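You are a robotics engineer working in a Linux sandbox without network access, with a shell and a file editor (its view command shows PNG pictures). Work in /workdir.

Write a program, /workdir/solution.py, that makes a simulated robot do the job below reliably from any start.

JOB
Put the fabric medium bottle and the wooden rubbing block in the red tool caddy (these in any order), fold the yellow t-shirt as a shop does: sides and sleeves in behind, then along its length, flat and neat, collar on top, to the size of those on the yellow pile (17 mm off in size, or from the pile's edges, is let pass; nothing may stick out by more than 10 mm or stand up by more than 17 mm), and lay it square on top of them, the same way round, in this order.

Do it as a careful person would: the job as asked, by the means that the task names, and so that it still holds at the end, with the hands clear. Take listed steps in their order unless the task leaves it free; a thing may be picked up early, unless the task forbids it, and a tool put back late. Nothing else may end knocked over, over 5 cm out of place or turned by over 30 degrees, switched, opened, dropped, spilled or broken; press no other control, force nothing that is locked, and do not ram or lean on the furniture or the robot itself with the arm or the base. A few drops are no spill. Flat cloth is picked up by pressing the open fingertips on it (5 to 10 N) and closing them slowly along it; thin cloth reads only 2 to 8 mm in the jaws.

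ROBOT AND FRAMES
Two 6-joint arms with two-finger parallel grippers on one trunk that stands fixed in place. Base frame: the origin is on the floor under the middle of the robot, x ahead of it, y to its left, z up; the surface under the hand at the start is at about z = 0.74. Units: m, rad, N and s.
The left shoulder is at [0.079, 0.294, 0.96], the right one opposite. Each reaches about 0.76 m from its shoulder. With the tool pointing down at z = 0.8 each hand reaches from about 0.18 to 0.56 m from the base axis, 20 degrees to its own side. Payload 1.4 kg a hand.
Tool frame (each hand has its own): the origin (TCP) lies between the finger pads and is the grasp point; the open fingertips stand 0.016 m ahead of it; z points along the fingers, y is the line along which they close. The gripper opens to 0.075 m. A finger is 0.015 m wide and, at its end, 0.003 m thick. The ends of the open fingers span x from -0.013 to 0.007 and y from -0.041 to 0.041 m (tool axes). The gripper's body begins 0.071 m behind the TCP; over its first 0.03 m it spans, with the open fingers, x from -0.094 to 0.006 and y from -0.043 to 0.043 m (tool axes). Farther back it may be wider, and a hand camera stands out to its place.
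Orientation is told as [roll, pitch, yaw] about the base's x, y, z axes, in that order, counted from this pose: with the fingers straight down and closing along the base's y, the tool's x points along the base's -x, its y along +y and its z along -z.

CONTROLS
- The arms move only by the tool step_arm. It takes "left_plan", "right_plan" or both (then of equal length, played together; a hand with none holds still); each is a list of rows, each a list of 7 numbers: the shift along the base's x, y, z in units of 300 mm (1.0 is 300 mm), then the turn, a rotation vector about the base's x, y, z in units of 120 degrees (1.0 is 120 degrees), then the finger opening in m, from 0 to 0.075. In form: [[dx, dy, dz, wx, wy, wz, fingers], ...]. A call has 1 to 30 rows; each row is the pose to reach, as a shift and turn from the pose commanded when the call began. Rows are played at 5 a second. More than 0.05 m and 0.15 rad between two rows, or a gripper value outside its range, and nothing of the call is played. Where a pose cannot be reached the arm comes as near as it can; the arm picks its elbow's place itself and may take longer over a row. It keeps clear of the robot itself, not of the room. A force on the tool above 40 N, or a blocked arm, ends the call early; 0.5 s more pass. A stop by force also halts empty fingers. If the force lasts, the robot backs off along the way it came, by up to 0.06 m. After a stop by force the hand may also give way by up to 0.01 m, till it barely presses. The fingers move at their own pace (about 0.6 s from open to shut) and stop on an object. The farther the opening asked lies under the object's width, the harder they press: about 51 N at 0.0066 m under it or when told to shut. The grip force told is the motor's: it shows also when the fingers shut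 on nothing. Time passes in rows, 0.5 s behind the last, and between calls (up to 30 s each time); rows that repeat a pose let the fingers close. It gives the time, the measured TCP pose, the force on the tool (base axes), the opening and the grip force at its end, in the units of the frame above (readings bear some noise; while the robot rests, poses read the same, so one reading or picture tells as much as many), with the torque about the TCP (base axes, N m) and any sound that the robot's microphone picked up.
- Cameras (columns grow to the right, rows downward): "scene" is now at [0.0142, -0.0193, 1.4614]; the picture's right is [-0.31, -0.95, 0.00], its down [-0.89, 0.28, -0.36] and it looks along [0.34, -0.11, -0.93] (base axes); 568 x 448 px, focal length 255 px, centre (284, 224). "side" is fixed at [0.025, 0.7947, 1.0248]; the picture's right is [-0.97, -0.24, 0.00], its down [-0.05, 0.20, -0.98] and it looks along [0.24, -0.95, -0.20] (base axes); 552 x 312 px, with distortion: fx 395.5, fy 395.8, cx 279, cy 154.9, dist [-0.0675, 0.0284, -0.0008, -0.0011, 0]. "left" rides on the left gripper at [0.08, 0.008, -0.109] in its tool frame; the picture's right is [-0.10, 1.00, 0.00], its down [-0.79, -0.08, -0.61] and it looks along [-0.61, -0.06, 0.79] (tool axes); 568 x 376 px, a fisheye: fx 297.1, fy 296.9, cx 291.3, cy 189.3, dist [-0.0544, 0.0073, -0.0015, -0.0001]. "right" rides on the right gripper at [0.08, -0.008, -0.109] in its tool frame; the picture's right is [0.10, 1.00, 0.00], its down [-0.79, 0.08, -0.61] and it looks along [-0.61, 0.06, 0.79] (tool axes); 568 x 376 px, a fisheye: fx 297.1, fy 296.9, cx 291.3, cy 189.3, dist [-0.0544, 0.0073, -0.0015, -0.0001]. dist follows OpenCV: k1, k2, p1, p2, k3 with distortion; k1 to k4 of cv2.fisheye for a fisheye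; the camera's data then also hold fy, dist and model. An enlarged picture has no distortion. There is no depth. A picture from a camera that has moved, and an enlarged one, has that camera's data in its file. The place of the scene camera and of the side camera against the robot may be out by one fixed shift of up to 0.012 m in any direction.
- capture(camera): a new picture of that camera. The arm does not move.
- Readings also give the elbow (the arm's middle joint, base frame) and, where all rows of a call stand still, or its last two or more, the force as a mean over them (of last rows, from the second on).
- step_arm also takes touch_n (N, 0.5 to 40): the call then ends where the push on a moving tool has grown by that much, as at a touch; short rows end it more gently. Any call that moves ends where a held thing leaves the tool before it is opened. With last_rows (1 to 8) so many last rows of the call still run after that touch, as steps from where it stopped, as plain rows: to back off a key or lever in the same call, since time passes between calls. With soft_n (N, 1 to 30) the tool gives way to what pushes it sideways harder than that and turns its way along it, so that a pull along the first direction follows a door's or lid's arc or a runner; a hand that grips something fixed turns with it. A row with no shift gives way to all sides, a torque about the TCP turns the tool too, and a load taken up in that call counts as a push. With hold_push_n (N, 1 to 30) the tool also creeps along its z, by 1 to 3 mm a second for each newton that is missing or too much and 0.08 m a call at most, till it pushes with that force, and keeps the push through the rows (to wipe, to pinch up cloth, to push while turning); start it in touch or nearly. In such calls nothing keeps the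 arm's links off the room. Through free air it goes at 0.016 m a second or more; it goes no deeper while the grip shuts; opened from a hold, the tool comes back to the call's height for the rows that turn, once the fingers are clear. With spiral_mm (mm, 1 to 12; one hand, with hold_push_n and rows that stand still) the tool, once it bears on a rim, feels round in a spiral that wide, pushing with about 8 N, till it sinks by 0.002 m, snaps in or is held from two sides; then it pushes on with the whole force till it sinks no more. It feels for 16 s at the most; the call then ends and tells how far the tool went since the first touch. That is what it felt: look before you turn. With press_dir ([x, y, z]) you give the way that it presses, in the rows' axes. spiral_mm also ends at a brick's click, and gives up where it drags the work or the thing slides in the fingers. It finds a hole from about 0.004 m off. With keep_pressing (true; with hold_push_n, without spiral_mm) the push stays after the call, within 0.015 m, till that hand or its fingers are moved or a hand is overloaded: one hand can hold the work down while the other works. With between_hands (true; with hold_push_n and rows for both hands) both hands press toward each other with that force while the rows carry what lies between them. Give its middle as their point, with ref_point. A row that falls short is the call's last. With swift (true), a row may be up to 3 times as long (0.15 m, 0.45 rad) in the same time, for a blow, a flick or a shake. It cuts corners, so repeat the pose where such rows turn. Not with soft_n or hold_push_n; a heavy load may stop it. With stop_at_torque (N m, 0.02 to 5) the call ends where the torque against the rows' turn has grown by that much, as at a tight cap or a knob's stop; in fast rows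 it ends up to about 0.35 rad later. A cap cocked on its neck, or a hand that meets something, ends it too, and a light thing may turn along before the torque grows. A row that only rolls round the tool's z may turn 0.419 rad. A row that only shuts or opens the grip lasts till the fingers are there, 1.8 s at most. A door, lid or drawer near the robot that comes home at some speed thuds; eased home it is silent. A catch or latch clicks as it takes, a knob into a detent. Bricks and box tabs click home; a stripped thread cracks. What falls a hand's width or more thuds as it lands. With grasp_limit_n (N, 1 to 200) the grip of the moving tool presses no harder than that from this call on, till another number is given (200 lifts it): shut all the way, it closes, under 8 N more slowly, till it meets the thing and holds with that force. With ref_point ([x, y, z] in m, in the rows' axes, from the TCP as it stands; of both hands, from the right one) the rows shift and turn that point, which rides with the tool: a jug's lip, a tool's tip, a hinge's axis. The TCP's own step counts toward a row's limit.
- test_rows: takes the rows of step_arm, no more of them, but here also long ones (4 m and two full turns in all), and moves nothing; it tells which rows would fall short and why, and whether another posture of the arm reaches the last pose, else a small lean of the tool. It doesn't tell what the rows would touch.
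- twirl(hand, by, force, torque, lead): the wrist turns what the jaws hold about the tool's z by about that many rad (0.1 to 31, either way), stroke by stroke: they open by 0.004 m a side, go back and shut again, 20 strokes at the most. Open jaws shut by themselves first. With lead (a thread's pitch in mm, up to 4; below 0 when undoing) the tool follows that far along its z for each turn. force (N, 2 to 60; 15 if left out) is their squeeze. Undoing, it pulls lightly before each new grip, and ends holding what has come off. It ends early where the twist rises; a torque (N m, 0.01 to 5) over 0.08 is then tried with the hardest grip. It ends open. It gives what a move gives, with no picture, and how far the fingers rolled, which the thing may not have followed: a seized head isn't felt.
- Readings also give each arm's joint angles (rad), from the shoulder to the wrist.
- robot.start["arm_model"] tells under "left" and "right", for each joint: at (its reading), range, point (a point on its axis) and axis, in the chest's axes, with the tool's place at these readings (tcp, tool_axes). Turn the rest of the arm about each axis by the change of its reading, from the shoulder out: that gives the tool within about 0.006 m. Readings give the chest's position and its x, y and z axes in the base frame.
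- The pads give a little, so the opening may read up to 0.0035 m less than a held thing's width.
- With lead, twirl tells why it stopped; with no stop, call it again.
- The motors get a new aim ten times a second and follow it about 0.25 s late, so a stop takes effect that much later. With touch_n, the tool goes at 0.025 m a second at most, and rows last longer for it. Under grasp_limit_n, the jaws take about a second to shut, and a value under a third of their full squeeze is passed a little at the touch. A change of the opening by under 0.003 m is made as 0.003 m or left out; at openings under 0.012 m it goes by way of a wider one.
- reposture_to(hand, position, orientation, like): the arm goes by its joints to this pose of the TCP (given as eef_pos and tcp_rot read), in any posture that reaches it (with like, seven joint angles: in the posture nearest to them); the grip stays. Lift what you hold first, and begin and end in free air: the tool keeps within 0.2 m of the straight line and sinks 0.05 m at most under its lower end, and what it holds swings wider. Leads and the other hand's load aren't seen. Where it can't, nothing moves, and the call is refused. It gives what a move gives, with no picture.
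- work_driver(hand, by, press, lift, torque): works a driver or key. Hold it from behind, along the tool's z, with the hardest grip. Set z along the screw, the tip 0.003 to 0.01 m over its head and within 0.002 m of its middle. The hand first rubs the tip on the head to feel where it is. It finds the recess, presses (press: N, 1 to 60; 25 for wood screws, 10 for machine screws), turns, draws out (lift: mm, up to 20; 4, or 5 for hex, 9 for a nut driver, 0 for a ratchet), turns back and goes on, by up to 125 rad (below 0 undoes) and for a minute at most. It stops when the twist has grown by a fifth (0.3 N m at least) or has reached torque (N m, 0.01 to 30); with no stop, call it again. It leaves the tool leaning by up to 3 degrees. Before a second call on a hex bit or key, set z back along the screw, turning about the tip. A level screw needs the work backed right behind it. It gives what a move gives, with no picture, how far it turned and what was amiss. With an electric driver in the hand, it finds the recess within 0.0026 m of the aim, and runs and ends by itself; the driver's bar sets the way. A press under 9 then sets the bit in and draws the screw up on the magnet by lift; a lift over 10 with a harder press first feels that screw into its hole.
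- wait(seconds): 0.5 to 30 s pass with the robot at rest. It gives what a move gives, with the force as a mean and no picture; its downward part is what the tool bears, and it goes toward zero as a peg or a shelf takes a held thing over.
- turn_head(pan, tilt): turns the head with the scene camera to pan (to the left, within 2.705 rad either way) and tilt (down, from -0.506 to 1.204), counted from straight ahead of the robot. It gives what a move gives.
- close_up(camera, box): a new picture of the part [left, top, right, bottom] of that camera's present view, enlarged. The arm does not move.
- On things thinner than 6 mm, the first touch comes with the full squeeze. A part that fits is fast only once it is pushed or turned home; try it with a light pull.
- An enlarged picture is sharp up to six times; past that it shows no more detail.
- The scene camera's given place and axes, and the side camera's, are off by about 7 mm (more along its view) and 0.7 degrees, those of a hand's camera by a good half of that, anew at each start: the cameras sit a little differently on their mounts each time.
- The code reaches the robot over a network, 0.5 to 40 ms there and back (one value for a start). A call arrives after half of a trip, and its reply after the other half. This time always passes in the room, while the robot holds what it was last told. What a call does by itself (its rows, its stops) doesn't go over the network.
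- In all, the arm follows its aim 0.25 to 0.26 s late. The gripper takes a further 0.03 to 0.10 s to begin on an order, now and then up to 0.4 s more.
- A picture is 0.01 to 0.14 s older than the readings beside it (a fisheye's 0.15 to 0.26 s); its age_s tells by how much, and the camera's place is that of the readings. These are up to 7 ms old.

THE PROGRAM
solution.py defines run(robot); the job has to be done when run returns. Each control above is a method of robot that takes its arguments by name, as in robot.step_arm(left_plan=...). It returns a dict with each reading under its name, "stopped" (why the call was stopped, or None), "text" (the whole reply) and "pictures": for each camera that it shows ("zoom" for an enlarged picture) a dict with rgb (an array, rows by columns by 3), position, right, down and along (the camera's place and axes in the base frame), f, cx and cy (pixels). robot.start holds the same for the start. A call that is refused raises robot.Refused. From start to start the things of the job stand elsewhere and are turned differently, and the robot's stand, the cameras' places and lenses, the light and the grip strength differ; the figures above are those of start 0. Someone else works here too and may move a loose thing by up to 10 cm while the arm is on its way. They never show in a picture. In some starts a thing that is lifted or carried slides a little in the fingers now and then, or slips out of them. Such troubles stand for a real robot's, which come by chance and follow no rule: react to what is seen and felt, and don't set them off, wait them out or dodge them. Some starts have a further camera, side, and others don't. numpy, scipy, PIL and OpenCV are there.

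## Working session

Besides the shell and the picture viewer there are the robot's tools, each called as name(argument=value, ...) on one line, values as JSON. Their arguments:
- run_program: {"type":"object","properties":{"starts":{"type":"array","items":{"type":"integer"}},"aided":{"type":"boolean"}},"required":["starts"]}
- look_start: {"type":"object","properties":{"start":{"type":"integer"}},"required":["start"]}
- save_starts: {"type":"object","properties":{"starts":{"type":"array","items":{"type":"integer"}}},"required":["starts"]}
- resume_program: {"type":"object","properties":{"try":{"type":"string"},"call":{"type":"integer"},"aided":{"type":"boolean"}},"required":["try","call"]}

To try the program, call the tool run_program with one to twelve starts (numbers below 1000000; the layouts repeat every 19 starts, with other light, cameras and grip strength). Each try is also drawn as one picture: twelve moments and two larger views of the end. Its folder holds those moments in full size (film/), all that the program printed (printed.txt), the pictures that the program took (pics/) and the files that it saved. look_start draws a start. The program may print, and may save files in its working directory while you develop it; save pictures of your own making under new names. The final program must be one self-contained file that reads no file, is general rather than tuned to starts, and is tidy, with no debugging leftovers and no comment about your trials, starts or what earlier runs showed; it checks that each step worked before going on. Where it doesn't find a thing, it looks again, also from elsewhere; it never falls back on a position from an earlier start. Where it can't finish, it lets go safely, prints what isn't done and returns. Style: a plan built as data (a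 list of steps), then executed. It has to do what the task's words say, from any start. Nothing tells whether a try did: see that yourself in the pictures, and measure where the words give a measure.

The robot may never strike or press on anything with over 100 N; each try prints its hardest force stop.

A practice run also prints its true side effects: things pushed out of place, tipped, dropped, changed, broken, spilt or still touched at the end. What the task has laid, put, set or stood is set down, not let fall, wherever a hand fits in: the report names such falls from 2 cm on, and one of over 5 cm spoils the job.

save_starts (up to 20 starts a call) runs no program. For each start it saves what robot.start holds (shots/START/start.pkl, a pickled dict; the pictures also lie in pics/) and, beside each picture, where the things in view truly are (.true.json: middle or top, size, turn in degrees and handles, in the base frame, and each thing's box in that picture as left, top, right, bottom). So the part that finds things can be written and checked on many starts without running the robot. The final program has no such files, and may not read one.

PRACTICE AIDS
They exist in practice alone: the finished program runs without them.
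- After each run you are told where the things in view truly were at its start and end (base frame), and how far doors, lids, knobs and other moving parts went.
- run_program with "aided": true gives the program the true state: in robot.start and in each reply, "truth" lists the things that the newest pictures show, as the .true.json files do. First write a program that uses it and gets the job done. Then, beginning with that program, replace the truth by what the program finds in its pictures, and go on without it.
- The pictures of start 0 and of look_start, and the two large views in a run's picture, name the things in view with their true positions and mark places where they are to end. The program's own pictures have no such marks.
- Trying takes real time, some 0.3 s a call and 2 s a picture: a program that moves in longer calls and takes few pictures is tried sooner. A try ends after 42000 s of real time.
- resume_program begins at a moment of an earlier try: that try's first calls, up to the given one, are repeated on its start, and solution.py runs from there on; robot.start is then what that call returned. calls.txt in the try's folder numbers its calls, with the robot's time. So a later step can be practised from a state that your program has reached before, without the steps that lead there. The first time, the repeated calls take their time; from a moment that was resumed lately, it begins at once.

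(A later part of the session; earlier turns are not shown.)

```bash
cd /workdir; cat src/f_fold.py
```

```text
# ---------------------------------------------------------------- cloth

PINCH_OPENING, PINCH_PUSH = 0.045, 5
FOUR_PLIES, BOTH_PLIES, ONE_PLY = 0.003, 0.0023, 0.0013
RIDGE, HOVER = 0.018, 0.062
# The way of the opening fingers as (outward, up, opening).
RELEASE = [(0.008, 0.0, 0.024), (0.016, 0.03, 0.024)]


def touching_height(pose):
    """How high the fingertips' middle is when their lowest corner is on the cloth."""
    return CLOTH_Z + np.abs(np.sin(np.radians(pose.lean[1:]))) @ [0.01, pose.opening / 2]


def pinch_pose(job, hand, point, yaw, pitch, **limits):
    pose = Pose(raised(point, CLOTH_Z + 0.005), np.array([yaw, pitch, 0]), PINCH_OPENING)
    return job.arms.posture(hand, pose, PINCH_CHANGES, **limits)


def press_on(job, poses, lags):
    """Sets the open fingertips on the cloth, level, and learns the arms' error in height from the touch."""
    arms = job.arms
    job.approach({hand: pose.shifted(0.04 * UP - lags[hand]) for hand, pose in poses.items()})
    arms.play([{hand: arms.levelled(hand, pose).shifted(0.01 * UP - lags[hand]) for hand, pose in poses.items()}], pace=0.02)
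    if arms.touch_down(poses, PINCH_PUSH):
        for hand, pose in poses.items():
            arms.correct(hand, np.clip(touching_height(pose) - arms.measured(hand).tip[2], -0.02, 0.02) * UP)


def pinch(job, places, outline, least=BOTH_PLIES, along=np.zeros(3)):
    """Presses the open fingertips on the cloth and closes them along it.

    places gives each hand's (point, yaw, pitch); outline is cloth for the hands' cameras to go by.
    In the direction `along` both hands have to miss their points alike.
    """
    arms, misses = job.arms, {}
    poses = {hand: pinch_pose(job, hand, *place) or pinch_pose(job, hand, *place, slack=0.012)
             for hand, place in places.items()}
    if None in poses.values():
        raise Trouble("the shirt is out of reach")
    lags = job.home_in({hand: pose.shifted(HOVER * UP) for hand, pose in poses.items()}, outline)
    for attempt in range(4):
        for _ in range(4):
            press_on(job, poses, lags)
            for hand, pose in poses.items():
                if along.any():
                    job.sight(hand, outline)
                misses[hand] = LEVEL @ (arms.measured(hand).tip - pose.tip)
            print("misses", misses)
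            if all(np.linalg.norm(misses[hand]) < 0.007 for hand in poses) and np.ptp(np.dot(list(misses.values()), along)) < 0.0015:
                break
            others = [misses[hand] @ along * along for hand in misses if hand not in poses]
            lags = {hand: lags[hand] + misses[hand] - sum(others) for hand in poses}
            arms.play([{hand: arms.aim[hand].shifted(0.03 * UP) for hand in poses}])
        else:
            press_on(job, poses, lags)
        arms.grip(poses, 0.0, hold_push_n=PINCH_PUSH, **DOWNWARD)
        poses = {hand: pose.opened(pose.opening + 0.005) for hand, pose in poses.items()
                 if not (least if attempt < 2 else ONE_PLY) <= arms.width(hand) < 0.016}
        if not poses:
            return
        arms.play([{hand: arms.aim[hand].shifted(rise * UP).opened(pose.opening) for hand, pose in poses.items()}
                   for rise in (0.01, 0.04)])
    raise Trouble("the fingers get no hold on the shirt")


def carry_cloth(job, ways, pace):
    if not job.arms.move(ways, pace):
        raise Trouble("an arm was stopped while it carried the shirt")
    if min(map(job.arms.width, ways)) < 0.001:
        raise Trouble("the shirt slipped out of the fingers")


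def let_go(job, hands, outward, way=RELEASE):
    """Opens the fingers so that they wipe the pinched ridge outward, and takes the hands away."""
    arms, outward = job.arms, raised(outward, 0.0)
    arms.move({hand: [arms.aim[hand].shifted(out * outward + up * UP).opened(opening) for out, up, opening in way]
               for hand in hands}, pace=0.016)
    arms.park(hands, rise=0.06)


# ---------------------------------------------------------------- the sides

HEM_POINT, SHOULDER_POINT, SIDE_POINT = np.array([(0.028, 0.092), (0.392, 0.092), (0.13, 0.135)])
HEM_RANGE, STRIP_ANGLE, STRIP_Y = (0.245, 0.303), -5.0, -0.04
TAUT = 0.012
# The way of the held line as (distance to the right of where it ends, height): hanging free, down to
# the right so that the right side lies face down, and back over it so that the left side goes under.
ZIGZAG = [(-0.06, 0.355)] * 4 + [(0.025, 0.316), (0.158, 0.236), (0.235, 0.172),
                                 (0.196, 0.172), (0.1, 0.055), (0.06, 0.026), (RIDGE, 0.012)]
# For each hand: how much farther it goes before it turns back, and how it leans as it does.
TURNING, TRAILING = {"left": 0.008, "right": 0.024}, {"left": -30, "right": 0}


def locate_shirt(job, guess, outline):
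    for _ in range(2):
        view = job.look(shirt_box(guess))
        fit = fit_outline(view, guess, outline)
        if fit:
            return fit[0], chart(view, shirt_box(fit[0]), CLOTH_Z)
        guess = guess_shirt(job.look_round()) or guess
    raise Trouble("the shirt does not lie flat where it can be seen")


def hem_in_reach(job):
    """Whether the left hand can pinch the hem with its fingers square to the fold line, and with some reach to spare."""
    pose = pinch_pose(job, "left", job.shirt.at(HEM_POINT) + (0, -0.006), job.shirt.angle, 0)
    return pose is not None and abs(pose.lean[0] - job.shirt.angle) < 15


def shoulder_in_reach(job):
    pose = pinch_pose(job, "right", job.shirt.at(SHOULDER_POINT), job.shirt.angle, 25, slack=0.035)
    return pose is not None and pose.lean[1] < 34


def pinch_and_draw(job, point, in_reach, beyond=0.0):
    """Pinches the flat shirt with the left hand and draws it, away from its middle, till it is in reach."""
    arms = job.arms
    shirt, outline = locate_shirt(job, job.shirt, SHIRT_OUTLINE)
    pinch(job, {"left": (shirt.at(point), shirt.angle, 0)}, outline)
    way = normed(point - SHIRT_MIDDLE)
    for pull in np.arange(0, 0.16, 0.005):
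        job.shirt = shirt.shifted(pull * way)
        if job.shirt.origin[0] < 0.212 or in_reach(job):
            break
    job.shirt = job.shirt.shifted(beyond * way)
    left = Pose(arms.measured("left").tip + raised(job.shirt.origin - shirt.origin, 0.008),
                np.array([*arms.aim["left"].lean[:2], -10]), 0.0)
    right = pinch_pose(job, "right", job.shirt.at(SHOULDER_POINT), shirt.angle, 25)
    carry_cloth(job, {"left": [arms.posture("left", left, other=right, margin=0.025) or left]}, 0.02)


def take_hem(job):
    """Pinches the left fold line at the hem. A shirt that lies too far to the right is first drawn by its side."""
    if not hem_in_reach(job):
        pinch_and_draw(job, SIDE_POINT, hem_in_reach, beyond=0.015)
        let_go(job, ["left"], job.shirt.axes[1])
    pinch_and_draw(job, HEM_POINT, shoulder_in_reach)


def take_shoulder(job):
    job.shirt, outline = locate_shirt(job, job.shirt, SHIRT_OUTLINE[SHIRT_OUTLINE[:, 0] > 0.24])
    pinch(job, {"right": (job.shirt.at(SHOULDER_POINT), job.shirt.angle, 25)}, outline)


def fold_sides(job):
    """Lifts the shirt by the held line and lays it down in a zigzag, which puts both sides in behind."""
    arms = job.arms
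    crease = Frame(np.array([np.clip(job.table_edge + 0.02, *HEM_RANGE), STRIP_Y]), STRIP_ANGLE)
    held = {hand: arms.measured(hand) for hand in HANDS}
    line = held["right"].tip - held["left"].tip
    ways = {}
    for hand, u in (("left", -TAUT / 2), ("right", np.linalg.norm(line) + TAUT / 2)):
        lean = np.array([arms.aim[hand].lean[0] + crease.angle - heading(line), arms.aim[hand].lean[1], 0])
        ways[hand] = [replace(arms.aim[hand], tip=held[hand].tip + 0.04 * UP)]
        ways[hand] += [Pose(raised(crease.at((HEM_POINT[0] + u, -aside - TURNING[hand] * (aside > 0.19))), CLOTH_Z + height),
                            lean, 0.0) for aside, height in ZIGZAG]
        ways[hand][-3:] = [replace(pose, lean=lean + (0, 0, TRAILING[hand])) for pose in ways[hand][-3:]]
    carry_cloth(job, {hand: way[:5] for hand, way in ways.items()}, pace=0.025)
    carry_cloth(job, {hand: way[5:8] for hand, way in ways.items()}, pace=0.025)
    carry_cloth(job, {hand: way[8:] for hand, way in ways.items()}, pace=0.025)
    across = raised(crease.axes[1], 0.0)
    arms.settle({hand: way[-1] for hand, way in ways.items()}, keep=np.outer(across, across))
    let_go(job, HANDS, crease.axes[1])
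    job.shirt = crease.shifted((SHIRT_LENGTH, -FOLDED_WIDTH / 2))
    job.hook("strip")


# ---------------------------------------------------------------- the partly folded shirt

# From here on the shirt's frame has its origin on the middle line, level with the collar's tips.
STRIP_THICKNESS, PACKET_THICKNESS = 0.011, 0.026


def see_folded(job, length, z):
    """A view of the partly folded shirt, and the points that it covers at height z."""
    middle = job.shirt.shifted((-length / 2, 0))
    for box in (box_round(middle.at(CORNERS * [length, FOLDED_WIDTH]), 0.06), TABLE_AREA):
        view = job.look(box)
        patches = cloth_patches(view, box, [z], length / 10)
        if patches:
            return view, min(patches, key=lambda patch: np.linalg.norm(patch.mean(0) - middle.origin))
    raise Trouble("the shirt is not in view")


def folded_edges(view, points, thickness):
    """The edges in space of the partly folded shirt: its rim half way up, its print on top."""
    inside, outline = cKDTree(points[::7]), []
    for part, inner in ((0.4, False), (1.0, True)):
        edges = chart(view, box_round(points, 0.02), CLOTH_Z + part * thickness)
        cover = inside.query_ball_point(edges[:, :2], 0.01, return_length=True)
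        outline.append(edges[(cover > 0) & ((cover > 36) == inner)])
    return np.vstack(outline)


def find_marks(job, view, points, floor, thickness):
    """The middles of the collar and of the print of the partly folded shirt."""
    oval = next(find_prints(view, box_round(points, 0.0), floor + thickness), None)
    if oval is None:
        raise Trouble("the shirt does not lie face up")
    guess = Frame(oval.origin, job.shirt.angle).shifted(-PRINT_FROM_COLLAR)
    return np.array([find_collar(view, guess, floor + 0.003), oval.origin])


def frame_through(marks, points):
    """The frame in which two points lie at two marks, the first of them exactly."""
    return Frame(points[0], heading(points[0] - points[1]) - heading(marks[0] - marks[1])).shifted(-marks[0])


def side_line(frame, points, side):
    """A frame along the left (1) or right (-1) edge of the shirt with its sides folded in."""
    u, v = frame.local(points).T
    stations = np.arange(0.05 - SHIRT_LENGTH, -0.055, 0.01)
    edge = [side * np.max(side * v[abs(u - station) < 0.002], initial=-1.0) for station in stations]
    slope, offset = np.polyfit(stations, edge, 1)
    return Frame(frame.at((0, offset)), frame.angle + np.degrees(np.arctan(slope)))


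def measure_strip(job):
    """Sets the frame of the shirt with its sides folded in, and the places of its marks. Returns its width and edges."""
    view, points = see_folded(job, SHIRT_LENGTH, CLOTH_Z + 0.4 * STRIP_THICKNESS)
    marks = find_marks(job, view, points, CLOTH_Z, STRIP_THICKNESS)
    job.shirt = Frame(marks[0], job.shirt.angle)
    for _ in range(2):
        left, right = (side_line(job.shirt, points, side) for side in (1, -1))
        job.shirt = Frame((left.origin + right.origin) / 2, (left.angle + right.angle) / 2)
    job.marks = job.shirt.local(marks)
    middle = (-SHIRT_LENGTH / 2, 0)
    return np.linalg.norm(left.at(middle) - right.at(middle)), folded_edges(view, points, STRIP_THICKNESS)


def measure_packet(job):
    """Sets the frame, the length and the edges of the folded shirt."""
    view, points = see_folded(job, FOLDED_LENGTH, CLOTH_Z + 0.4 * PACKET_THICKNESS)
    job.shirt = frame_through(job.marks, find_marks(job, view, points, CLOTH_Z, PACKET_THICKNESS))
    u, v = job.shirt.local(points).T
    job.packet_length = -np.mean([u[abs(v - side * PINCH_ASIDE) < 0.008].min(initial=0.0) for side in (1, -1)])
    job.packet_edges = folded_edges(view, points, PACKET_THICKNESS)


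# ---------------------------------------------------------------- the length

# How far the last fold lies from the collar's tips, and each pinch from the middle line.
FOLD_FROM_COLLAR, PINCH_ASIDE = 0.225, 0.06
# How the hands are held across the shirt, as (yaw, pitch): leaning apart, with their bodies side by side.
CROSS_LEANS = {"left": (-98, 38), "right": (78, 36)}
# The way of the held fold as (distance from its farthest or nearest place, height): up and on, which draws the hem
# after it, then back over the hem half. It stays low, so that the sides and sleeves stay in.
RISING = [(-0.03, 0.065), (0.0, 0.1)]
TUCKING = [(0.075, 0.1), (0.037, 0.06), (0.012, 0.03), (0.0, 0.018)]
FOLD_RANGE, FOLD_ADVANCE = (0.262, 0.525), 0.06


def pinch_across(job, u, outline, least):
    """Pinches the folded shirt near both its sides. Returns where in its frame each hand holds it."""
    pinch(job, {hand: (job.shirt.at((u, side * PINCH_ASIDE)), *CROSS_LEANS[hand]) for hand, side in SIDES.items()},
          outline, least=least, along=raised(job.shirt.axes[0], 0.0))
    return {hand: job.shirt.local(job.arms.measured(hand).tip) for hand in HANDS}


def held_pose(hand, point, z, tilt=0):
    """A pose of a hand that holds the shirt across; a tilt swings its fingertips toward the collar."""
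    return Pose(raised(point, z), np.array([*CROSS_LEANS[hand], SIDES[hand] * tilt]), 0.0)


def fold_length(job):
    """Lifts the middle of the shirt and lays the collar half over the hem half, whose end is left curled under."""
    width, outline = measure_strip(job)
    print("width", width, job.shirt, job.marks)
    held = pinch_across(job, -FOLD_FROM_COLLAR, outline, FOUR_PLIES)
    print("held", held)
    fold = job.shirt.shifted((-FOLD_FROM_COLLAR, 0))
    nearest = max(FOLD_RANGE[0], job.table_edge - 0.005) - fold.origin[0]
    farthest = np.clip(FOLD_RANGE[1] - fold.origin[0], 0.0, FOLD_ADVANCE)
    way = [(0.0, 0.03)] + [(max(farthest + u, 0.0), height) for u, height in RISING] + [(nearest + u, height) for u, height in TUCKING]
    carry_cloth(job, {hand: [held_pose(hand, fold.at((u, held[hand][1] + 0.002 * side)), CLOTH_Z + height) for u, height in way]
                      for hand, side in SIDES.items()}, 0.03)
    job.hook("top")
    job.shirt = job.shirt.shifted((nearest - RIDGE, 0))
    let_go(job, HANDS, -fold.axes[0])
    job.hook("folded")


# ---------------------------------------------------------------- sliding

PILE_SPOTS, PILE_PRESS = [(0, 0), (-0.03, 0.015), (-0.05, 0.03)], 12
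PACKET_SPOTS, PACKET_PRESS = [(-0.125, 0), (-0.138, 0), (-0.15, 0)], 5
WORKING_ANGLE, WORKING_GAP = -3.0, 0.02


def press_poses(job, frames, spots, z):
    """The right hand's poses on one spot of a thing as it goes through some frames, with the fingertips side by side."""
    for spot, yaw, pitch in itertools.product(spots, (0, -10, 10, -20, 20), sorted(range(-20, 42, 4), key=abs)):
        poses = [Pose(raised(frame.at(spot), z), np.array([frame.angle + yaw, pitch, 0]), 0.075) for frame in frames]
        if all(job.arms.allows("right", pose.tip, pose.lean)[0] for pose in poses):
            return poses
    raise Trouble("a shirt is out of reach")


def slide(job, poses, force):
    """Presses the fingertips on what lies at the first pose and slides it through the others."""
    arms, start = job.arms, poses[0]
    arms.move({"right": [start.shifted(0.08 * UP), start.shifted(0.035 * UP)]})
    arms.play([{"right": arms.levelled("right", start).shifted(0.012 * UP)}])
    if arms.touch_down(["right"], force):
        offset, twist = arms.measured("right").tip - start.tip, arms.aim["right"].lean - start.lean
        for end in poses[1:]:
            for _ in range(2 if end is poses[-1] else 1):
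                miss = LEVEL @ (end.tip + offset - arms.measured("right").tip)
                if np.linalg.norm(miss) > 0.004:
                    arms.play([{"right": Pose(arms.aim["right"].tip + miss, end.lean + twist, end.opening)}], pace=0.02,
                              hold_push_n=force, **DOWNWARD)
    eased = replace(arms.aim["right"], tip=raised(arms.measured("right").tip, arms.aim["right"].tip[2]))
    arms.play([{"right": eased}, {"right": eased.shifted(0.05 * UP)}], pace=0.015)
    arms.park(["right"], rise=0.04)


def working_place(job):
    """Where the pile is put for the shirt to be laid on it: within reach of both hands, a hand's room from the caddy."""
    y = min(-0.09, job.arms.obstacles["caddy"][0][1] - FOLDED_WIDTH / 2 - 0.085)
    return Frame(np.array([max(0.35, job.table_edge + 0.06), y]), WORKING_ANGLE)


def push_shirt_out(job):
    """Slides the folded shirt outward, to make room for the pile between it and the robot."""
    measure_packet(job)
    for _ in range(3):
        goal = working_place(job).shifted((FOLDED_LENGTH / 2 + WORKING_GAP + job.packet_length, 0))
        slide(job, press_poses(job, [job.shirt, goal], PACKET_SPOTS, CLOTH_Z + 0.012), PACKET_PRESS)
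        job.shirt = goal
        measure_packet(job)
        job.hook("pushed")
        if np.linalg.norm(job.shirt.origin - goal.origin) < 0.02 and abs(job.shirt.angle - goal.angle) < 6:
            return
    raise Trouble("the shirt does not slide")


def fetch_pile(job):
    """Slides the pile in line with the shirt, behind its fold."""
    job.pile_home = see_pile(job, job.pile.origin)
    job.set_pile(job.pile_home, PILE_Z)
    goal = job.shirt.shifted((-job.packet_length - WORKING_GAP - FOLDED_LENGTH / 2, 0))
    for _ in range(4):
        beside = [goal.shifted((0, -0.22))] if goal.local(job.pile.origin)[1] < -0.25 else []
        slide(job, press_poses(job, [job.pile, *beside, goal], PILE_SPOTS, PILE_Z + 0.003), PILE_PRESS)
        job.set_pile(see_pile(job, goal.origin), PILE_Z)
        if np.linalg.norm(job.pile.origin - goal.origin) < 0.014 and abs(job.pile.angle - goal.angle) < 6:
            return
    raise Trouble("the pile does not come within reach of both hands")


# ---------------------------------------------------------------- onto the pile

# How far from the fold it is pinched, and how far the fold ends up behind the hands.
FOLD_PINCH, FOLD_OVERRUN = 0.026, 0.02
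# The way of the held fold as (distance short of its end, height over the pile, tilt of the hands), in stretches. The
# first runs so high that the shirt's ends climb the pile's edge without pushing it along; the others steer the collar.
DRAWING = [[(0.21, 0.045, 15), (0.17, 0.068, 15), (0.085, 0.068, 15), (0.05, 0.055, 5)], [(0.022, 0.035, 0)], [(0.0, 0.016, 0)]]
MOST_STEER = 6.0
# The way of the opening fingers that lays the pinched fold over, as (outward, up, opening).
SMOOTHING = [(0.012, 0.0, 0.03), (0.02, 0.01, 0.03), (0.034, 0.004, 0.03), (0.042, -0.004, 0.03), (0.042, 0.03, 0.03)]


def pile_view(job):
    return job.look(box_round(job.pile.origin, 0.19))


def near_end(job):
    """The edges of the pile's near end, which stay in view while the shirt is drawn on, in the pile's frame."""
    edges = chart(pile_view(job), box_round(job.pile.origin, 0.16), PILE_Z - 0.007)
    outline = np.column_stack([job.pile.local(edges), edges[:, 2], edges[:, 3:] @ job.pile.axes.T])
    return outline[(outline[:, 0] < -0.075) & (abs(outline[:, 1]) < 0.11)]


def collar_aside(job, pile_end, short):
    """Looks where the pile is now, and returns how far to the left of its place on it the held shirt's collar is."""
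    view = pile_view(job)
    fit = fit_outline(view, job.pile, pile_end, least=60)
    job.set_pile(fit[0] if fit else job.pile, PILE_Z)
    goal = job.pile.shifted(job.marks[0] + (job.packet_length / 2 + short, 0))
    collar = find_neck(view, goal.shifted((0.012, 0)), PILE_Z + 0.012)
    print("LAY", job.pile, collar is not None and goal.local(collar))
    return 0.0 if collar is None else goal.local(collar)[1]


def lay_on_pile(job):
    """Takes the folded shirt by its fold and draws it up onto the pile, which pulls both its halves straight."""
    length, pile_end = job.packet_length, near_end(job)
    held = pinch_across(job, FOLD_PINCH - length, np.vstack([job.packet_edges, job.pile.place(PILE_OUTLINE)]), BOTH_PLIES)
    print("held", held)
    ways, steer = {hand: [held_pose(hand, job.shirt.at(held[hand]), CLOTH_Z + 0.035)] for hand in HANDS}, 0.0
    for stretch in DRAWING:
        for short, height, tilt in stretch:
            fold = Frame(job.pile.at((FOLD_OVERRUN - length / 2 + short, 0)), job.pile.angle + steer)
            for hand, side in SIDES.items():
                ways[hand].append(held_pose(hand, fold.at((0, held[hand][1] + 0.002 * side)), PILE_Z + height, tilt))
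        carry_cloth(job, ways, 0.02)
        ways = {hand: [] for hand in HANDS}
        steer = np.clip(steer - 0.8 * np.degrees(collar_aside(job, pile_end, short) / length), -MOST_STEER, MOST_STEER)
        print("LAY steer", steer)
        job.hook("over")
    let_go(job, HANDS, -job.pile.axes[0], SMOOTHING)
    job.set_pile(job.pile, PILE_Z + PACKET_THICKNESS)
    job.hook("done")


# ---------------------------------------------------------------- the pile's way back

# How the hand is held against the pile's left foot, as (yaw, pitch), so that only the fingertips touch.
PUSH_LEANS = [(90, -12), (90, -20), (-90, 44), (90, -6), (90, 0)]
PUSH_GAP, PUSH_DOWN, PUSH_HEIGHT, PUSH_SPOT = 0.014, 4, 0.008, (0.003, FOLDED_WIDTH / 2 + 0.01)
# The sharpest turn that a pushed pile follows, in radians a metre.
SHARPEST_TURN = 3.5


def course(pile, goal):
    """The frames of one stroke toward goal. A pushed pile goes square to its side, so it is steered like a cart."""
    distance = -pile.local(goal.origin)[1]
    length = distance if distance < 0.17 else min(0.24, distance - 0.09)
    bearing = heading(goal.origin - pile.origin) + 90
    arrival = goal.angle + np.clip(bearing - goal.angle, -5, 5)
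    frames, count = [pile], max(2, int(length / 0.02))
    for _ in range(count):
        aside, ahead = frames[-1].local(goal.origin) * (1, -1)
        ahead = max(ahead, 0.06)
        turn = np.clip(6 * aside / ahead ** 2 - 2 * np.radians(arrival - frames[-1].angle) / ahead, -SHARPEST_TURN, SHARPEST_TURN)
        frames.append(Frame(frames[-1].at((0, -length / count)), frames[-1].angle + np.degrees(turn * length / count)))
    return frames


def stroke(job, frames, lean):
    """The right hand's poses, as far as it reaches, for pushing the pile through some frames, and where the pile then is."""
    pile, poses = job.pile, []
    frames = [pile.shifted((0, PUSH_GAP)), *frames]
    for frame in frames:
        job.set_pile(frame if poses else pile, job.pile_top)
        pose = Pose(raised(frame.at(PUSH_SPOT), TABLE_Z + 0.01), np.array([frame.angle + lean[0], lean[1], 0]), 0.075)
        if not job.arms.allows("right", pose.tip, pose.lean, slack=0.016)[0]:
            break
        poses.append(pose)
    job.set_pile(pile, job.pile_top)
    return poses, frames[len(poses) - 1]


def push_pile(job, goal):
    """Slides the pile toward goal with the fingertips against its foot, just clear of the table."""
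    arms = job.arms
    poses, end = max((stroke(job, course(job.pile, goal), lean) for lean in PUSH_LEANS), key=lambda found: len(found[0]))
    if len(poses) < 3:
        raise Trouble("the hand does not get beside the pile")
    arms.move({"right": [poses[0].shifted(0.11 * UP)]})
    arms.settle({"right": poses[0]}, keep=LEVEL)
    arms.play([{"right": replace(arms.aim["right"], tip=raised(arms.aim["right"].tip, TABLE_Z + 0.02))}], pace=0.02)
    if arms.touch_down(["right"], PUSH_DOWN) and arms.measured("right").tip[2] < TABLE_Z + 0.03:
        level = arms.measured("right").tip[2] + PUSH_HEIGHT - poses[0].tip[2]
        if arms.play([{"right": pose.shifted(level * UP)} for pose in poses]):
            arms.settle({"right": poses[-1]}, keep=LEVEL)
        job.set_pile(end, job.pile_top)
        arms.play([{"right": arms.aim["right"].shifted(raised(0.025 * end.axes[1], 0.012))}])
    arms.park(["right"], rise=0.1)


def return_pile(job):
    """Slides the pile back to its place, following it by the print of the shirt that now lies on top."""
    home, job.shirt = job.pile_home, None
    marker, _ = see_print(job, job.pile.origin, job.pile_top)
    slip, twist = marker.local(job.pile.origin), job.pile.angle - marker.angle
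    for _ in range(6):
        push_pile(job, home)
        marker, _ = see_print(job, job.pile.origin, job.pile_top)
        job.set_pile(Frame(marker.at(slip), marker.angle + twist), job.pile_top)
        print("PILE", job.pile, home)
        job.hook("home")
        if job.pile.local(home.origin)[1] > -0.018:
            break
    if np.linalg.norm(job.pile.origin - home.origin) > 0.045 or abs(job.pile.angle - home.angle) > 25:
        raise Trouble("the pile is not back in its place")
```

```bash
cd /workdir; cat dev/lg.sh; cat dev/harness.py; W=170 dev/lg.sh 036 12 5 | tail -40
```

```text
#!/bin/sh
# lg.sh RUN START FROMSTEP [TOSTEP]
awk -v a=$3 -v b=${4:-99} '/^=====/{k=$2} k>=a&&k<=b' /workdir/runs/$1_start$2/log.txt | grep -v "None ..stops so far\|^saved\|^  File\|^    [a-z^]\|Traceback\|TRUTH.*pile0" | sed -e 's/rt=[0-9]* //' -e 's/array//g' -e 's/t=None //' -e "s/ {'camera.*//" -e 's/\[".*//' -e 's/  */ /g' | cut -c1-${W:-150}
"""dev wrapper: logs every call, pickles the job after each step, can resume."""
import sys,os,re,time,pickle,builtins,traceback,shutil,inspect
import numpy as np
sys.path.insert(0,'/workdir')
shutil.copy('/workdir/main.py','main_used.py')
import main as M
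np.set_printoptions(precision=4,suppress=True,linewidth=200)
LOG=open('log.txt','a',buffering=1)
def log(*a): builtins.print(*a,file=LOG)
M.print=log
START=int(re.findall(r'start(\d+)',os.getcwd())[0])
class Spy:
    def __init__(s,robot): s.r=robot; s.Refused=robot.Refused; s.start=robot.start; s.n=0; s.t0=time.time(); s.job=None; s.T={}; s.pend=None; s.note(robot.start)
    def note(s,r):
        for t in r.get('truth') or []:
            n=t['name']
            if 'folded' in n: n='pile' if t['centre'][2]>0.76 else 'pile0'
            s.T[n]=t
    def flush(s):
        if s.pend:
            tag,hs,r=s.pend; s.pend=None; a=s.job.arms
            for h in hs:
                m=a.measured(h)
                log(f"{tag} {h[0].upper()} p={m.tip} e={np.round((m.tip-a.aim[h].tip)*1000).astype(int)} lean={np.round(m.lean).astype(int)} F={r[h+'_wrist_force']} w={r[h+'_width']} g={r[h+'_gripper_force']}")
            extra=[t for t in r['text'].split('\n') if not t.startswith(('clock','left_','right_','chest','head')) and 'joints allow' not in t and not t.startswith('stops so far')]
            if extra or r['stopped']: log('    !',r['stopped'],extra)
    def __getattr__(s,name):
        f=getattr(s.r,name)
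        def g(**kw):
            s.flush()
            r=f(**kw); s.n+=1; s.note(r)
            st=[x.function for x in inspect.stack(0) if x.filename.endswith('main.py') and x.function not in('play','<genexpr>','<dictcomp>')]
            tag=f"#{s.n} t={r.get('clock')} rt={time.time()-s.t0:.0f} {'<'.join(st[:2])}"
            if name=='step_arm':
                hs=[h for h in M.HANDS if h+'_plan' in kw]; s.pend=(tag+f" n={len(kw[hs[0]+'_plan'])}",hs,r)
            elif name=='test_rows':
                if 'fall short' in r['text']: log(tag,'TEST',r['text'][:300])
            else: log(tag,name,kw)
            return r
        return g
def wrap(name):
    f=getattr(M,name)
    def g(*a,**k):
        r=f(*a,**k)
        d=r
        if name=='measure_packet': d=(a[0].shirt,round(a[0].packet_length,4))
        if name=='register': d=((r.motion*[1000,1000,1000,57,57,57]).round(1),r.matched)
        log('   >',name,d); return r
    setattr(M,name,g)
for n in 'register see_pile find_caddy measure_packet measure_shirt look_for hover_over'.split():
    if hasattr(M,n): wrap(n)
def truth(spy,tag=''):
    for k in('yellow t-shirt','pile','pile0'):
        if k in spy.T: log('TRUTH',tag,k,{a:b for a,b in spy.T[k].items() if a not in('name','box','size','foot_top_z')})
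def drive(robot,steps=None,resume=None,after=None):
    spy=Spy(robot); job=M.Job(spy); spy.job=job
    if resume:
        d=pickle.load(open(resume,'rb')); spy.n=d.pop('n'); job.__dict__.update(d); job.robot=spy; job.arms.robot=spy
    for k,(name,action,*args) in enumerate(M.PLAN):
        if steps is not None and k not in steps: continue
        log('=====',k,name)
        try: action(job,*args)
        except Exception as e:
            spy.flush(); log('FAILED',traceback.format_exc()); print('FAILED at',k,repr(e))
            try:
                job.arms.grip(M.HANDS,0.03); job.arms.park(); job.look((0.17,0.75,-0.5,0.2)); truth(spy)
            except Exception: log(traceback.format_exc())
            return job
        spy.flush(); log('errors',{h:np.r_[e[:3]*1000,np.degrees(e[3:])].round(1) for h,e in job.arms.errors.items()}); truth(spy,'(last seen)')
        job.robot=job.arms.robot=None
        pickle.dump(dict(job.__dict__,n=spy.n),open(f'state{k}.pkl','wb')); job.robot=job.arms.robot=spy
        log('saved',k,'at call',spy.n)
        if after: after(k,job,spy)
    return job
===== 5 fold the sides and sleeves in behind
#101 t=107.6 move<carry_cloth n=25 L p=[ 0.2328 -0.0951 0.8931] e=[0 0 0] lean=[ -2 -7 -12] F=[1.1, -1.5, -3.4] w=0.0029 g=58.2
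#101 t=107.6 move<carry_cloth n=25 R p=[ 0.5978 -0.1027 0.9071] e=[0 0 0] lean=[-3 31 5] F=[6.5, 2.1, 0.4] w=0.0048 g=8.7
 ! None ['left hand out of reach, approached as far as the arm can: row 8 (row 8: the arm would meet the other arm; short by 0.016 m and 0.035 rad)']
 ~~~~~~^^^^^^^^^^^
 ~~~~~~~~~~~^^^^^^^^^^^^^^^^^^^^^^^^^^^^^^^^^^^^^^^^^^^^^^^^^^^^^^^^^^^^^^^^
main.Trouble: an arm was stopped while it carried the shirt

#102 t=108.9 grip n=1 L p=[ 0.2326 -0.0936 0.8936] e=[0 1 0] lean=[ -2 -7 -12] F=[-0.6, -1.1, -2.4] w=0.0299 g=0.1
#102 t=108.9 grip n=1 R p=[ 0.5978 -0.1027 0.9066] e=[0 0 0] lean=[-3 31 5] F=[-5.8, -3.1, -2.5] w=0.0298 g=0.1
#104 t=113.0 move<park n=17 L p=[0.3739 0.4209 1.1161] e=[-6 1 -4] lean=[17 58 0] F=[-1.4, -0.8, -1.6] w=0.0449 g=0.0
#104 t=113.0 move<park n=17 R p=[ 0.4226 -0.4168 1.2776] e=[ 3 3 -2] lean=[-16 80 1] F=[0.0, 0.1, -1.5] w=0.0447 g=0.1
#105 t=113.8 park reposture_to {'hand': 'left', 'position': [0.36414510190945415, 0.4183662819378867, 1.1409584116024856], 'orientation': [-2.7755575615628914e-17, -1.047
#106 t=114.5 park reposture_to {'hand': 'right', 'position': [0.41083417358224167, -0.4085654625852132, 1.2775065396052856], 'orientation': [1.942890293094024e-16, -1.396
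#107 look close_up
TRUTH yellow t-shirt {'centre': [0.458, -0.132, 0.75], 'corners': [[0.23, -0.237, 0.744], [0.56, -0.329, 0.742], [0.64, -0.071, 0.777], [0.241, -0.043, 0.752]], 'top_z': 
TRUTH pile {'centre': [0.345, -0.611, 0.771], 'yaw': -85.0, 'tilt': 0}
```

```bash
cd /workdir; W=190 dev/lg.sh 036 40 10 | tail -90
```

```text
TRUTH home yellow t-shirt {'centre': [0.35, -0.48, 0.792], 'corners': [[0.242, -0.405, 0.801], [0.272, -0.58, 0.799], [0.459, -0.572, 0.778], [0.452, -0.387, 0.792]], 'top_z': 0.813, 'own_co
TRUTH home pile {'centre': [0.367, -0.473, 0.771], 'yaw': -80.0, 'tilt': 0}
#319 t=355.0 move<push_pile n=13 R p=[ 0.3554 -0.3613 0.8628] e=[0 2 3] lean=[-80 45 -1] F=[-0.4, -1.4, 0.4] w=0.0746 g=0.2
#320 t=356.6 push_pile<return_pile n=5 R p=[ 0.3547 -0.3646 0.762 ] e=[-1 -1 2] lean=[-81 45 -1] F=[-0.4, 1.2, 2.6] w=0.0746 g=0.0
#321 t=357.7 touch_down<push_pile n=3 R p=[ 0.3578 -0.3645 0.7564] e=[ 2 -1 6] lean=[-81 45 0] F=[-0.5, 0.6, 2.6] w=0.0746 g=0.1
#322 t=358.9 touch_down<push_pile n=3 R p=[ 0.3579 -0.3645 0.7513] e=[ 2 -1 6] lean=[-81 45 0] F=[-0.6, 2.2, 3.0] w=0.0746 g=0.0
#323 t=360.0 touch_down<push_pile n=3 R p=[ 0.3574 -0.3645 0.746 ] e=[ 2 -1 6] lean=[-81 45 0] F=[-2.1, 1.0, 7.2] w=0.0746 g=0.1
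#324 t=361.1 touch_down<push_pile n=3 R p=[ 0.3573 -0.3646 0.7458] e=[ 2 -1 6] lean=[-81 45 0] F=[-0.8, 1.9, 8.0] w=0.0745 g=0.0
#325 t=362.9 push_pile<return_pile n=8 R p=[ 0.3553 -0.4337 0.7599] e=[0 0 0] lean=[-74 45 0] F=[2.7, -1.0, -2.8] w=0.0746 g=0.1
 ! stopped in row 7 (right hand): the force on the tool passed its limit at 40 N (the readings are from after the stop); the commanded pose is now the measured one ['stopped in row 7 (right 
#326 t=363.7 push_pile<return_pile n=1 R p=[ 0.3499 -0.4071 0.7694] e=[ 3 3 -3] lean=[-74 44 1] F=[2.0, 0.2, -2.9] w=0.0746 g=0.1
#328 t=367.2 move<park n=15 R p=[ 0.42 -0.4249 1.2849] e=[ 0 -5 5] lean=[-18 81 1] F=[-2.2, 1.4, -4.1] w=0.0448 g=0.0
#329 t=368.0 park<push_pile reposture_to {'hand': 'right', 'position': [0.39880079110472744, -0.4136645204475075, 1.2913977143846678], 'orientation': [1.942890293094024e-16, -1.3962634015954
#330 look<see_print close_up
#331 look<see_print close_up
#332 look<see_print close_up
PILE Frame(origin=([ 0.379 , -0.5311]), angle=np.float64(12.599712531320726)) Frame(origin=([ 0.4286, -0.6884]), angle=np.float64(1.8853098765476655))
HOOK home
#333 return_pile close_up
#334 t=369.6 return_pile wait {'seconds': 0.5}
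TRUTH home yellow t-shirt {'centre': [0.358, -0.533, 0.792], 'corners': [[0.246, -0.465, 0.801], [0.286, -0.638, 0.799], [0.471, -0.619, 0.778], [0.454, -0.435, 0.792]], 'top_z': 0.813, 'own
TRUTH home pile {'centre': [0.374, -0.526, 0.771], 'yaw': -76.0, 'tilt': 0}
#336 t=372.8 move<push_pile n=13 R p=[ 0.3516 -0.4192 0.86 ] e=[-5 -2 0] lean=[-76 44 -2] F=[0.5, 0.8, 1.7] w=0.0746 g=0.0
#337 t=373.5 settle<push_pile n=1 R p=[ 0.3587 -0.4178 0.8594] e=[-1 -2 -1] lean=[-77 44 0] F=[-5.1, -1.4, -0.2] w=0.0746 g=0.1
#338 t=375.0 push_pile<return_pile n=5 R p=[ 0.3549 -0.4152 0.7584] e=[-5 1 -2] lean=[-77 44 -2] F=[-0.3, 0.1, 3.8] w=0.0746 g=0.0
#339 t=376.2 touch_down<push_pile n=3 R p=[ 0.3585 -0.4151 0.7528] e=[-2 1 6] lean=[-77 44 -1] F=[-0.6, -0.7, 3.7] w=0.0746 g=0.1
#340 t=377.3 touch_down<push_pile n=3 R p=[ 0.3578 -0.415 0.7473] e=[-2 1 6] lean=[-77 44 -1] F=[-1.2, 0.1, 5.5] w=0.0746 g=0.1
#341 t=378.4 touch_down<push_pile n=3 R p=[ 0.3572 -0.4165 0.7472] e=[-3 -1 6] lean=[-77 45 -1] F=[-1.2, 1.4, 8.0] w=0.0745 g=0.0
#342 t=380.1 push_pile<return_pile n=10 R p=[ 0.3549 -0.4712 0.7593] e=[0 0 0] lean=[-72 44 1] F=[-0.3, -1.1, -4.8] w=0.0746 g=0.0
 ! stopped in row 6 (right hand): the force on the tool passed its limit at 40 N (the readings are from after the stop); the commanded pose is now the measured one ['stopped in row 6 (right 
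#343 t=380.9 push_pile<return_pile n=1 R p=[ 0.3523 -0.4486 0.7722] e=[ 3 -2 1] lean=[-72 44 1] F=[3.6, -0.9, -3.4] w=0.0746 g=0.1
#345 t=384.6 move<park n=15 R p=[ 0.4208 -0.4257 1.2841] e=[ 1 -6 4] lean=[-17 81 1] F=[-1.5, 2.9, -5.0] w=0.0448 g=0.1
#346 t=385.3 park<push_pile reposture_to {'hand': 'right', 'position': [0.39880079110472744, -0.4136645204475075, 1.2913977143846678], 'orientation': [1.942890293094024e-16, -1.3962634015954
#347 look<see_print close_up
#348 look<see_print close_up
#349 look<see_print close_up
PILE Frame(origin=([ 0.3874, -0.5694]), angle=np.float64(16.456136398369374)) Frame(origin=([ 0.4286, -0.6884]), angle=np.float64(1.8853098765476655))
HOOK home
#350 return_pile close_up
#351 t=386.8 return_pile wait {'seconds': 0.5}
TRUTH home yellow t-shirt {'centre': [0.367, -0.573, 0.792], 'corners': [[0.251, -0.512, 0.801], [0.302, -0.682, 0.799], [0.486, -0.65, 0.777], [0.456, -0.468, 0.792]], 'top_z': 0.813, 'own_
TRUTH home pile {'centre': [0.382, -0.564, 0.771], 'yaw': -72.0, 'tilt': 0}
#353 t=389.8 move<push_pile n=12 R p=[ 0.3525 -0.4552 0.8586] e=[-5 2 -1] lean=[-73 44 -2] F=[-0.1, 0.4, 1.5] w=0.0746 g=0.0
#354 t=390.6 settle<push_pile n=1 R p=[ 0.3559 -0.4577 0.8578] e=[-5 1 -2] lean=[-74 44 -1] F=[-5.1, 1.2, 0.3] w=0.0746 g=0.0
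#355 t=392.1 push_pile<return_pile n=5 R p=[ 0.3549 -0.4578 0.76 ] e=[-6 1 0] lean=[-74 44 -1] F=[-0.1, 1.6, 3.4] w=0.0746 g=0.1
#356 t=393.2 touch_down<push_pile n=3 R p=[ 0.3578 -0.4587 0.7538] e=[-3 0 6] lean=[-73 44 -1] F=[0.3, 0.5, 2.9] w=0.0746 g=0.0
#357 t=394.3 touch_down<push_pile n=3 R p=[ 0.3573 -0.4584 0.7473] e=[-4 0 6] lean=[-73 44 -1] F=[-4.3, 2.2, 10.9] w=0.0744 g=0.0
#358 t=395.5 touch_down<push_pile n=3 R p=[ 0.3578 -0.4583 0.7481] e=[-3 0 6] lean=[-73 44 -1] F=[0.1, 0.7, 1.8] w=0.0745 g=0.0
#359 t=396.6 touch_down<push_pile n=3 R p=[ 0.3571 -0.4593 0.7465] e=[-4 -1 6] lean=[-74 44 -1] F=[-9.2, 6.4, 19.2] w=0.074 g=0.0
#360 t=397.7 touch_down<push_pile n=3 R p=[ 0.359 -0.4592 0.7505] e=[-2 0 6] lean=[-74 44 0] F=[-0.6, 0.4, -2.2] w=0.0746 g=0.2
#361 t=398.9 touch_down<push_pile n=3 R p=[ 0.3573 -0.459 0.747 ] e=[-4 0 6] lean=[-74 44 -1] F=[-6.3, 4.2, 16.3] w=0.0743 g=0.1
#363 t=402.5 move<park n=15 R p=[ 0.4215 -0.4258 1.2868] e=[ 1 -6 7] lean=[-17 81 0] F=[-2.0, 1.5, -3.5] w=0.0448 g=0.1
#364 t=403.2 park<push_pile reposture_to {'hand': 'right', 'position': [0.39880079110472744, -0.4136645204475075, 1.2913977143846678], 'orientation': [1.942890293094024e-16, -1.3962634015954
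#365 look<see_print close_up
PILE Frame(origin=([ 0.3874, -0.5694]), angle=np.float64(16.455649909508047)) Frame(origin=([ 0.4286, -0.6884]), angle=np.float64(1.8853098765476655))
HOOK home
#366 return_pile close_up
#367 t=404.4 return_pile wait {'seconds': 0.5}
TRUTH home yellow t-shirt {'centre': [0.367, -0.573, 0.792], 'corners': [[0.251, -0.512, 0.801], [0.302, -0.682, 0.799], [0.486, -0.65, 0.777], [0.456, -0.468, 0.792]], 'top_z': 0.813, 'own_
TRUTH home pile {'centre': [0.382, -0.564, 0.771], 'yaw': -72.0, 'tilt': 0}
#369 t=407.4 move<push_pile n=12 R p=[ 0.3481 -0.4559 0.8611] e=[-9 1 1] lean=[-72 44 -2] F=[0.3, -0.2, 2.7] w=0.0746 g=0.1
#370 t=408.1 settle<push_pile n=1 R p=[ 0.3598 -0.4575 0.8604] e=[-4 1 0] lean=[-73 44 0] F=[-4.3, 0.1, -1.4] w=0.0746 g=0.0
#371 t=409.7 push_pile<return_pile n=5 R p=[ 0.3575 -0.458 0.7611] e=[-6 0 1] lean=[-73 43 -2] F=[1.2, 1.5, 2.8] w=0.0746 g=0.1
#372 t=410.8 touch_down<push_pile n=3 R p=[ 0.3606 -0.4593 0.755 ] e=[-3 -1 6] lean=[-73 44 -1] F=[-0.4, 0.7, 3.2] w=0.0746 g=0.1
#373 t=411.9 touch_down<push_pile n=3 R p=[ 0.3612 -0.4594 0.748 ] e=[-3 -1 6] lean=[-73 44 -1] F=[0.9, 1.4, 3.3] w=0.0746 g=0.0
#374 t=413.1 touch_down<push_pile n=3 R p=[ 0.3607 -0.4597 0.7464] e=[-3 -1 6] lean=[-74 44 -1] F=[-8.7, 6.8, 20.2] w=0.0742 g=0.1
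#375 t=414.2 touch_down<push_pile n=3 R p=[ 0.3634 -0.4601 0.7513] e=[-1 -2 6] lean=[-73 44 0] F=[2.2, 1.3, -3.2] w=0.0746 g=0.1
#376 t=415.3 touch_down<push_pile n=3 R p=[ 0.3611 -0.4594 0.7469] e=[-3 -1 6] lean=[-73 44 -1] F=[-3.2, 2.4, 12.6] w=0.0744 g=0.1
#377 t=416.5 touch_down<push_pile n=3 R p=[ 0.3614 -0.4594 0.7481] e=[-3 -1 6] lean=[-74 44 -1] F=[-0.5, 0.7, 0.9] w=0.0745 g=0.1
#379 t=420.1 move<park n=15 R p=[ 0.4221 -0.424 1.2929] e=[ 2 -4 13] lean=[-17 81 0] F=[-0.9, 1.5, -5.1] w=0.0448 g=0.1
#380 t=420.9 park<push_pile reposture_to {'hand': 'right', 'position': [0.39880079110472744, -0.4136645204475075, 1.2913977143846678], 'orientation': [1.942890293094024e-16, -1.3962634015954
#381 look<see_print close_up
PILE Frame(origin=([ 0.3874, -0.5692]), angle=np.float64(16.567539178123717)) Frame(origin=([ 0.4286, -0.6884]), angle=np.float64(1.8853098765476655))
HOOK home
#382 return_pile close_up
#383 t=422.0 return_pile wait {'seconds': 0.5}
TRUTH home yellow t-shirt {'centre': [0.367, -0.573, 0.792], 'corners': [[0.251, -0.512, 0.801], [0.302, -0.682, 0.799], [0.486, -0.65, 0.777], [0.456, -0.468, 0.792]], 'top_z': 0.813, 'own_
TRUTH home pile {'centre': [0.382, -0.564, 0.771], 'yaw': -72.0, 'tilt': 0}
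 ~~~~~~^^^^^^^^^^^
main.Trouble: the pile is not back in its place

#384 t=422.9 grip n=1 L p=[0.3788 0.4174 1.1179] e=[-1 -3 -2] lean=[14 59 0] F=[-0.1, 0.2, 0.8] w=0.0298 g=0.1
#384 t=422.9 grip n=1 R p=[ 0.4197 -0.4201 1.2778] e=[ 0 0 -2] lean=[-15 79 0] F=[-1.0, 1.5, -4.5] w=0.0298 g=0.0
#386 t=424.3 move<park n=4 L p=[0.3793 0.4133 1.1128] e=[-1 -7 -7] lean=[14 58 0] F=[1.7, 2.1, 3.1] w=0.0448 g=0.0
#386 t=424.3 move<park n=4 R p=[ 0.4175 -0.4191 1.2696] e=[ -2 1 -10] lean=[-15 78 1] F=[1.8, 1.0, 4.5] w=0.0448 g=0.1
#387 t=425.1 park reposture_to {'hand': 'left', 'position': [0.3684256540624813, 0.4222646018674151, 1.1350009245460808], 'orientation': [-2.7755575615628914e-17, -1.0471975511965974, 0.2617
#388 t=425.8 park reposture_to {'hand': 'right', 'position': [0.39880079110472744, -0.4136645204475075, 1.2913977143846678], 'orientation': [1.942890293094024e-16, -1.3962634015954636, -0.26
#389 look close_up
TRUTH yellow t-shirt {'centre': [0.367, -0.573, 0.792], 'corners': [[0.251, -0.512, 0.801], [0.302, -0.682, 0.799], [0.486, -0.65, 0.777], [0.456, -0.468, 0.792]], 'top_z': 0.813, 'own_corne
TRUTH pile {'centre': [0.382, -0.564, 0.771], 'yaw': -72.0, 'tilt': 0}
```

```bash
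cd /workdir; W=600 dev/lg.sh 036 40 10 | grep -n "stopped in\|move<push\|push_pile<return" | head -30; ls runs/036_start40 runs/036_start40/film; ls runs/036_start40/pics | tail -30; cat runs/036_start40/printed.txt | tail
```

```text
3:#283 t=310.8 move<push_pile n=25 R p=[ 0.3403 -0.0286 0.8589] e=[-1 6 -1] lean=[ 90 -11 0] F=[-4.9, -6.3, -1.8] w=0.0746 g=0.1
5:#285 t=313.0 push_pile<return_pile n=5 R p=[ 0.338 -0.0398 0.7639] e=[-4 -1 4] lean=[ 91 -12 1] F=[-0.8, 0.2, 2.8] w=0.0746 g=0.1
11:#291 t=322.1 push_pile<return_pile n=14 R p=[ 0.3485 -0.2846 0.7493] e=[-4 4 1] lean=[100 -11 1] F=[4.3, 3.1, -2.0] w=0.0746 g=0.0
13:#293 t=323.5 push_pile<return_pile n=1 R p=[ 0.3535 -0.264 0.7604] e=[3 2 0] lean=[103 -11 0] F=[0.2, 0.5, -2.9] w=0.0746 g=0.1
23:#301 t=335.4 move<push_pile n=13 R p=[ 0.352 -0.2791 0.8645] e=[ 1 -1 5] lean=[-81 45 -1] F=[-0.2, -0.9, 1.8] w=0.0746 g=0.0
24:#302 t=336.9 push_pile<return_pile n=5 R p=[ 0.3495 -0.2804 0.7646] e=[-2 -2 5] lean=[-82 45 -1] F=[-0.1, 0.2, 1.7] w=0.0746 g=0.1
30:#308 t=344.9 push_pile<return_pile n=12 R p=[ 0.3551 -0.3784 0.7601] e=[0 0 0] lean=[-77 44 0] F=[-3.5, -1.6, 1.5] w=0.0746 g=0.2
31: ! stopped in row 8 (right hand): the force on the tool passed its limit at 40 N (the readings are from after the stop); the commanded pose is now the measured one ['stopped in row 8 (right hand): the force on the tool passed its limit at 40 N (the readings are from after the stop); the commanded pose is now the measured one']
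32:#309 t=345.6 push_pile<return_pile n=1 R p=[ 0.3472 -0.3537 0.7702] e=[-2 0 -2] lean=[-77 44 0] F=[1.3, -0.2, -4.5] w=0.0746 g=0.0
44:#319 t=355.0 move<push_pile n=13 R p=[ 0.3554 -0.3613 0.8628] e=[0 2 3] lean=[-80 45 -1] F=[-0.4, -1.4, 0.4] w=0.0746 g=0.2
45:#320 t=356.6 push_pile<return_pile n=5 R p=[ 0.3547 -0.3646 0.762 ] e=[-1 -1 2] lean=[-81 45 -1] F=[-0.4, 1.2, 2.6] w=0.0746 g=0.0
50:#325 t=362.9 push_pile<return_pile n=8 R p=[ 0.3553 -0.4337 0.7599] e=[0 0 0] lean=[-74 45 0] F=[2.7, -1.0, -2.8] w=0.0746 g=0.1
51: ! stopped in row 7 (right hand): the force on the tool passed its limit at 40 N (the readings are from after the stop); the commanded pose is now the measured one ['stopped in row 7 (right hand): the force on the tool passed its limit at 40 N (the readings are from after the stop); the commanded pose is now the measured one']
52:#326 t=363.7 push_pile<return_pile n=1 R p=[ 0.3499 -0.4071 0.7694] e=[ 3 3 -3] lean=[-74 44 1] F=[2.0, 0.2, -2.9] w=0.0746 g=0.1
64:#336 t=372.8 move<push_pile n=13 R p=[ 0.3516 -0.4192 0.86 ] e=[-5 -2 0] lean=[-76 44 -2] F=[0.5, 0.8, 1.7] w=0.0746 g=0.0
66:#338 t=375.0 push_pile<return_pile n=5 R p=[ 0.3549 -0.4152 0.7584] e=[-5 1 -2] lean=[-77 44 -2] F=[-0.3, 0.1, 3.8] w=0.0746 g=0.0
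70:#342 t=380.1 push_pile<return_pile n=10 R p=[ 0.3549 -0.4712 0.7593] e=[0 0 0] lean=[-72 44 1] F=[-0.3, -1.1, -4.8] w=0.0746 g=0.0
71: ! stopped in row 6 (right hand): the force on the tool passed its limit at 40 N (the readings are from after the stop); the commanded pose is now the measured one ['stopped in row 6 (right hand): the force on the tool passed its limit at 40 N (the readings are from after the stop); the commanded pose is now the measured one']
72:#343 t=380.9 push_pile<return_pile n=1 R p=[ 0.3523 -0.4486 0.7722] e=[ 3 -2 1] lean=[-72 44 1] F=[3.6, -0.9, -3.4] w=0.0746 g=0.1
84:#353 t=389.8 move<push_pile n=12 R p=[ 0.3525 -0.4552 0.8586] e=[-5 2 -1] lean=[-73 44 -2] F=[-0.1, 0.4, 1.5] w=0.0746 g=0.0
86:#355 t=392.1 push_pile<return_pile n=5 R p=[ 0.3549 -0.4578 0.76 ] e=[-6 1 0] lean=[-74 44 -1] F=[-0.1, 1.6, 3.4] w=0.0746 g=0.1
102:#369 t=407.4 move<push_pile n=12 R p=[ 0.3481 -0.4559 0.8611] e=[-9 1 1] lean=[-72 44 -2] F=[0.3, -0.2, 2.7] w=0.0746 g=0.1
104:#371 t=409.7 push_pile<return_pile n=5 R p=[ 0.3575 -0.458 0.7611] e=[-6 0 1] lean=[-73 43 -2] F=[1.2, 1.5, 2.8] w=0.0746 g=0.1
runs/036_start40:
calls.txt
film
film.png
log.txt
main_used.py
pics
printed.txt
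solution.py
state0.pkl
state1.pkl
state2.pkl
state3.pkl
state4.pkl
state5.pkl
state6.pkl
state7.pkl
state8.pkl
state9.pkl

runs/036_start40/film:
00_0s.png
01_16s.png
02_35s.png
03_59s.png
04_87s.png
05_109s.png
06_142s.png
07_176s.png
08_224s.png
09_285s.png
10_355s.png
11_426s.png
352_zoom.json
352_zoom.png
353_zoom.json
353_zoom.png
368_zoom.json
368_zoom.png
369_zoom.json
369_zoom.png
370_zoom.json
370_zoom.png
371_zoom.json
371_zoom.png
386_zoom.json
386_zoom.png
387_zoom.json
387_zoom.png
388_zoom.json
388_zoom.png
389_zoom.json
389_zoom.png
405_zoom.json
405_zoom.png
406_zoom.json
406_zoom.png
422_zoom.json
422_zoom.png
423_zoom.json
423_zoom.png
430_zoom.json
430_zoom.png
FAILED at 10 Trouble('the pile is not back in its place')
```

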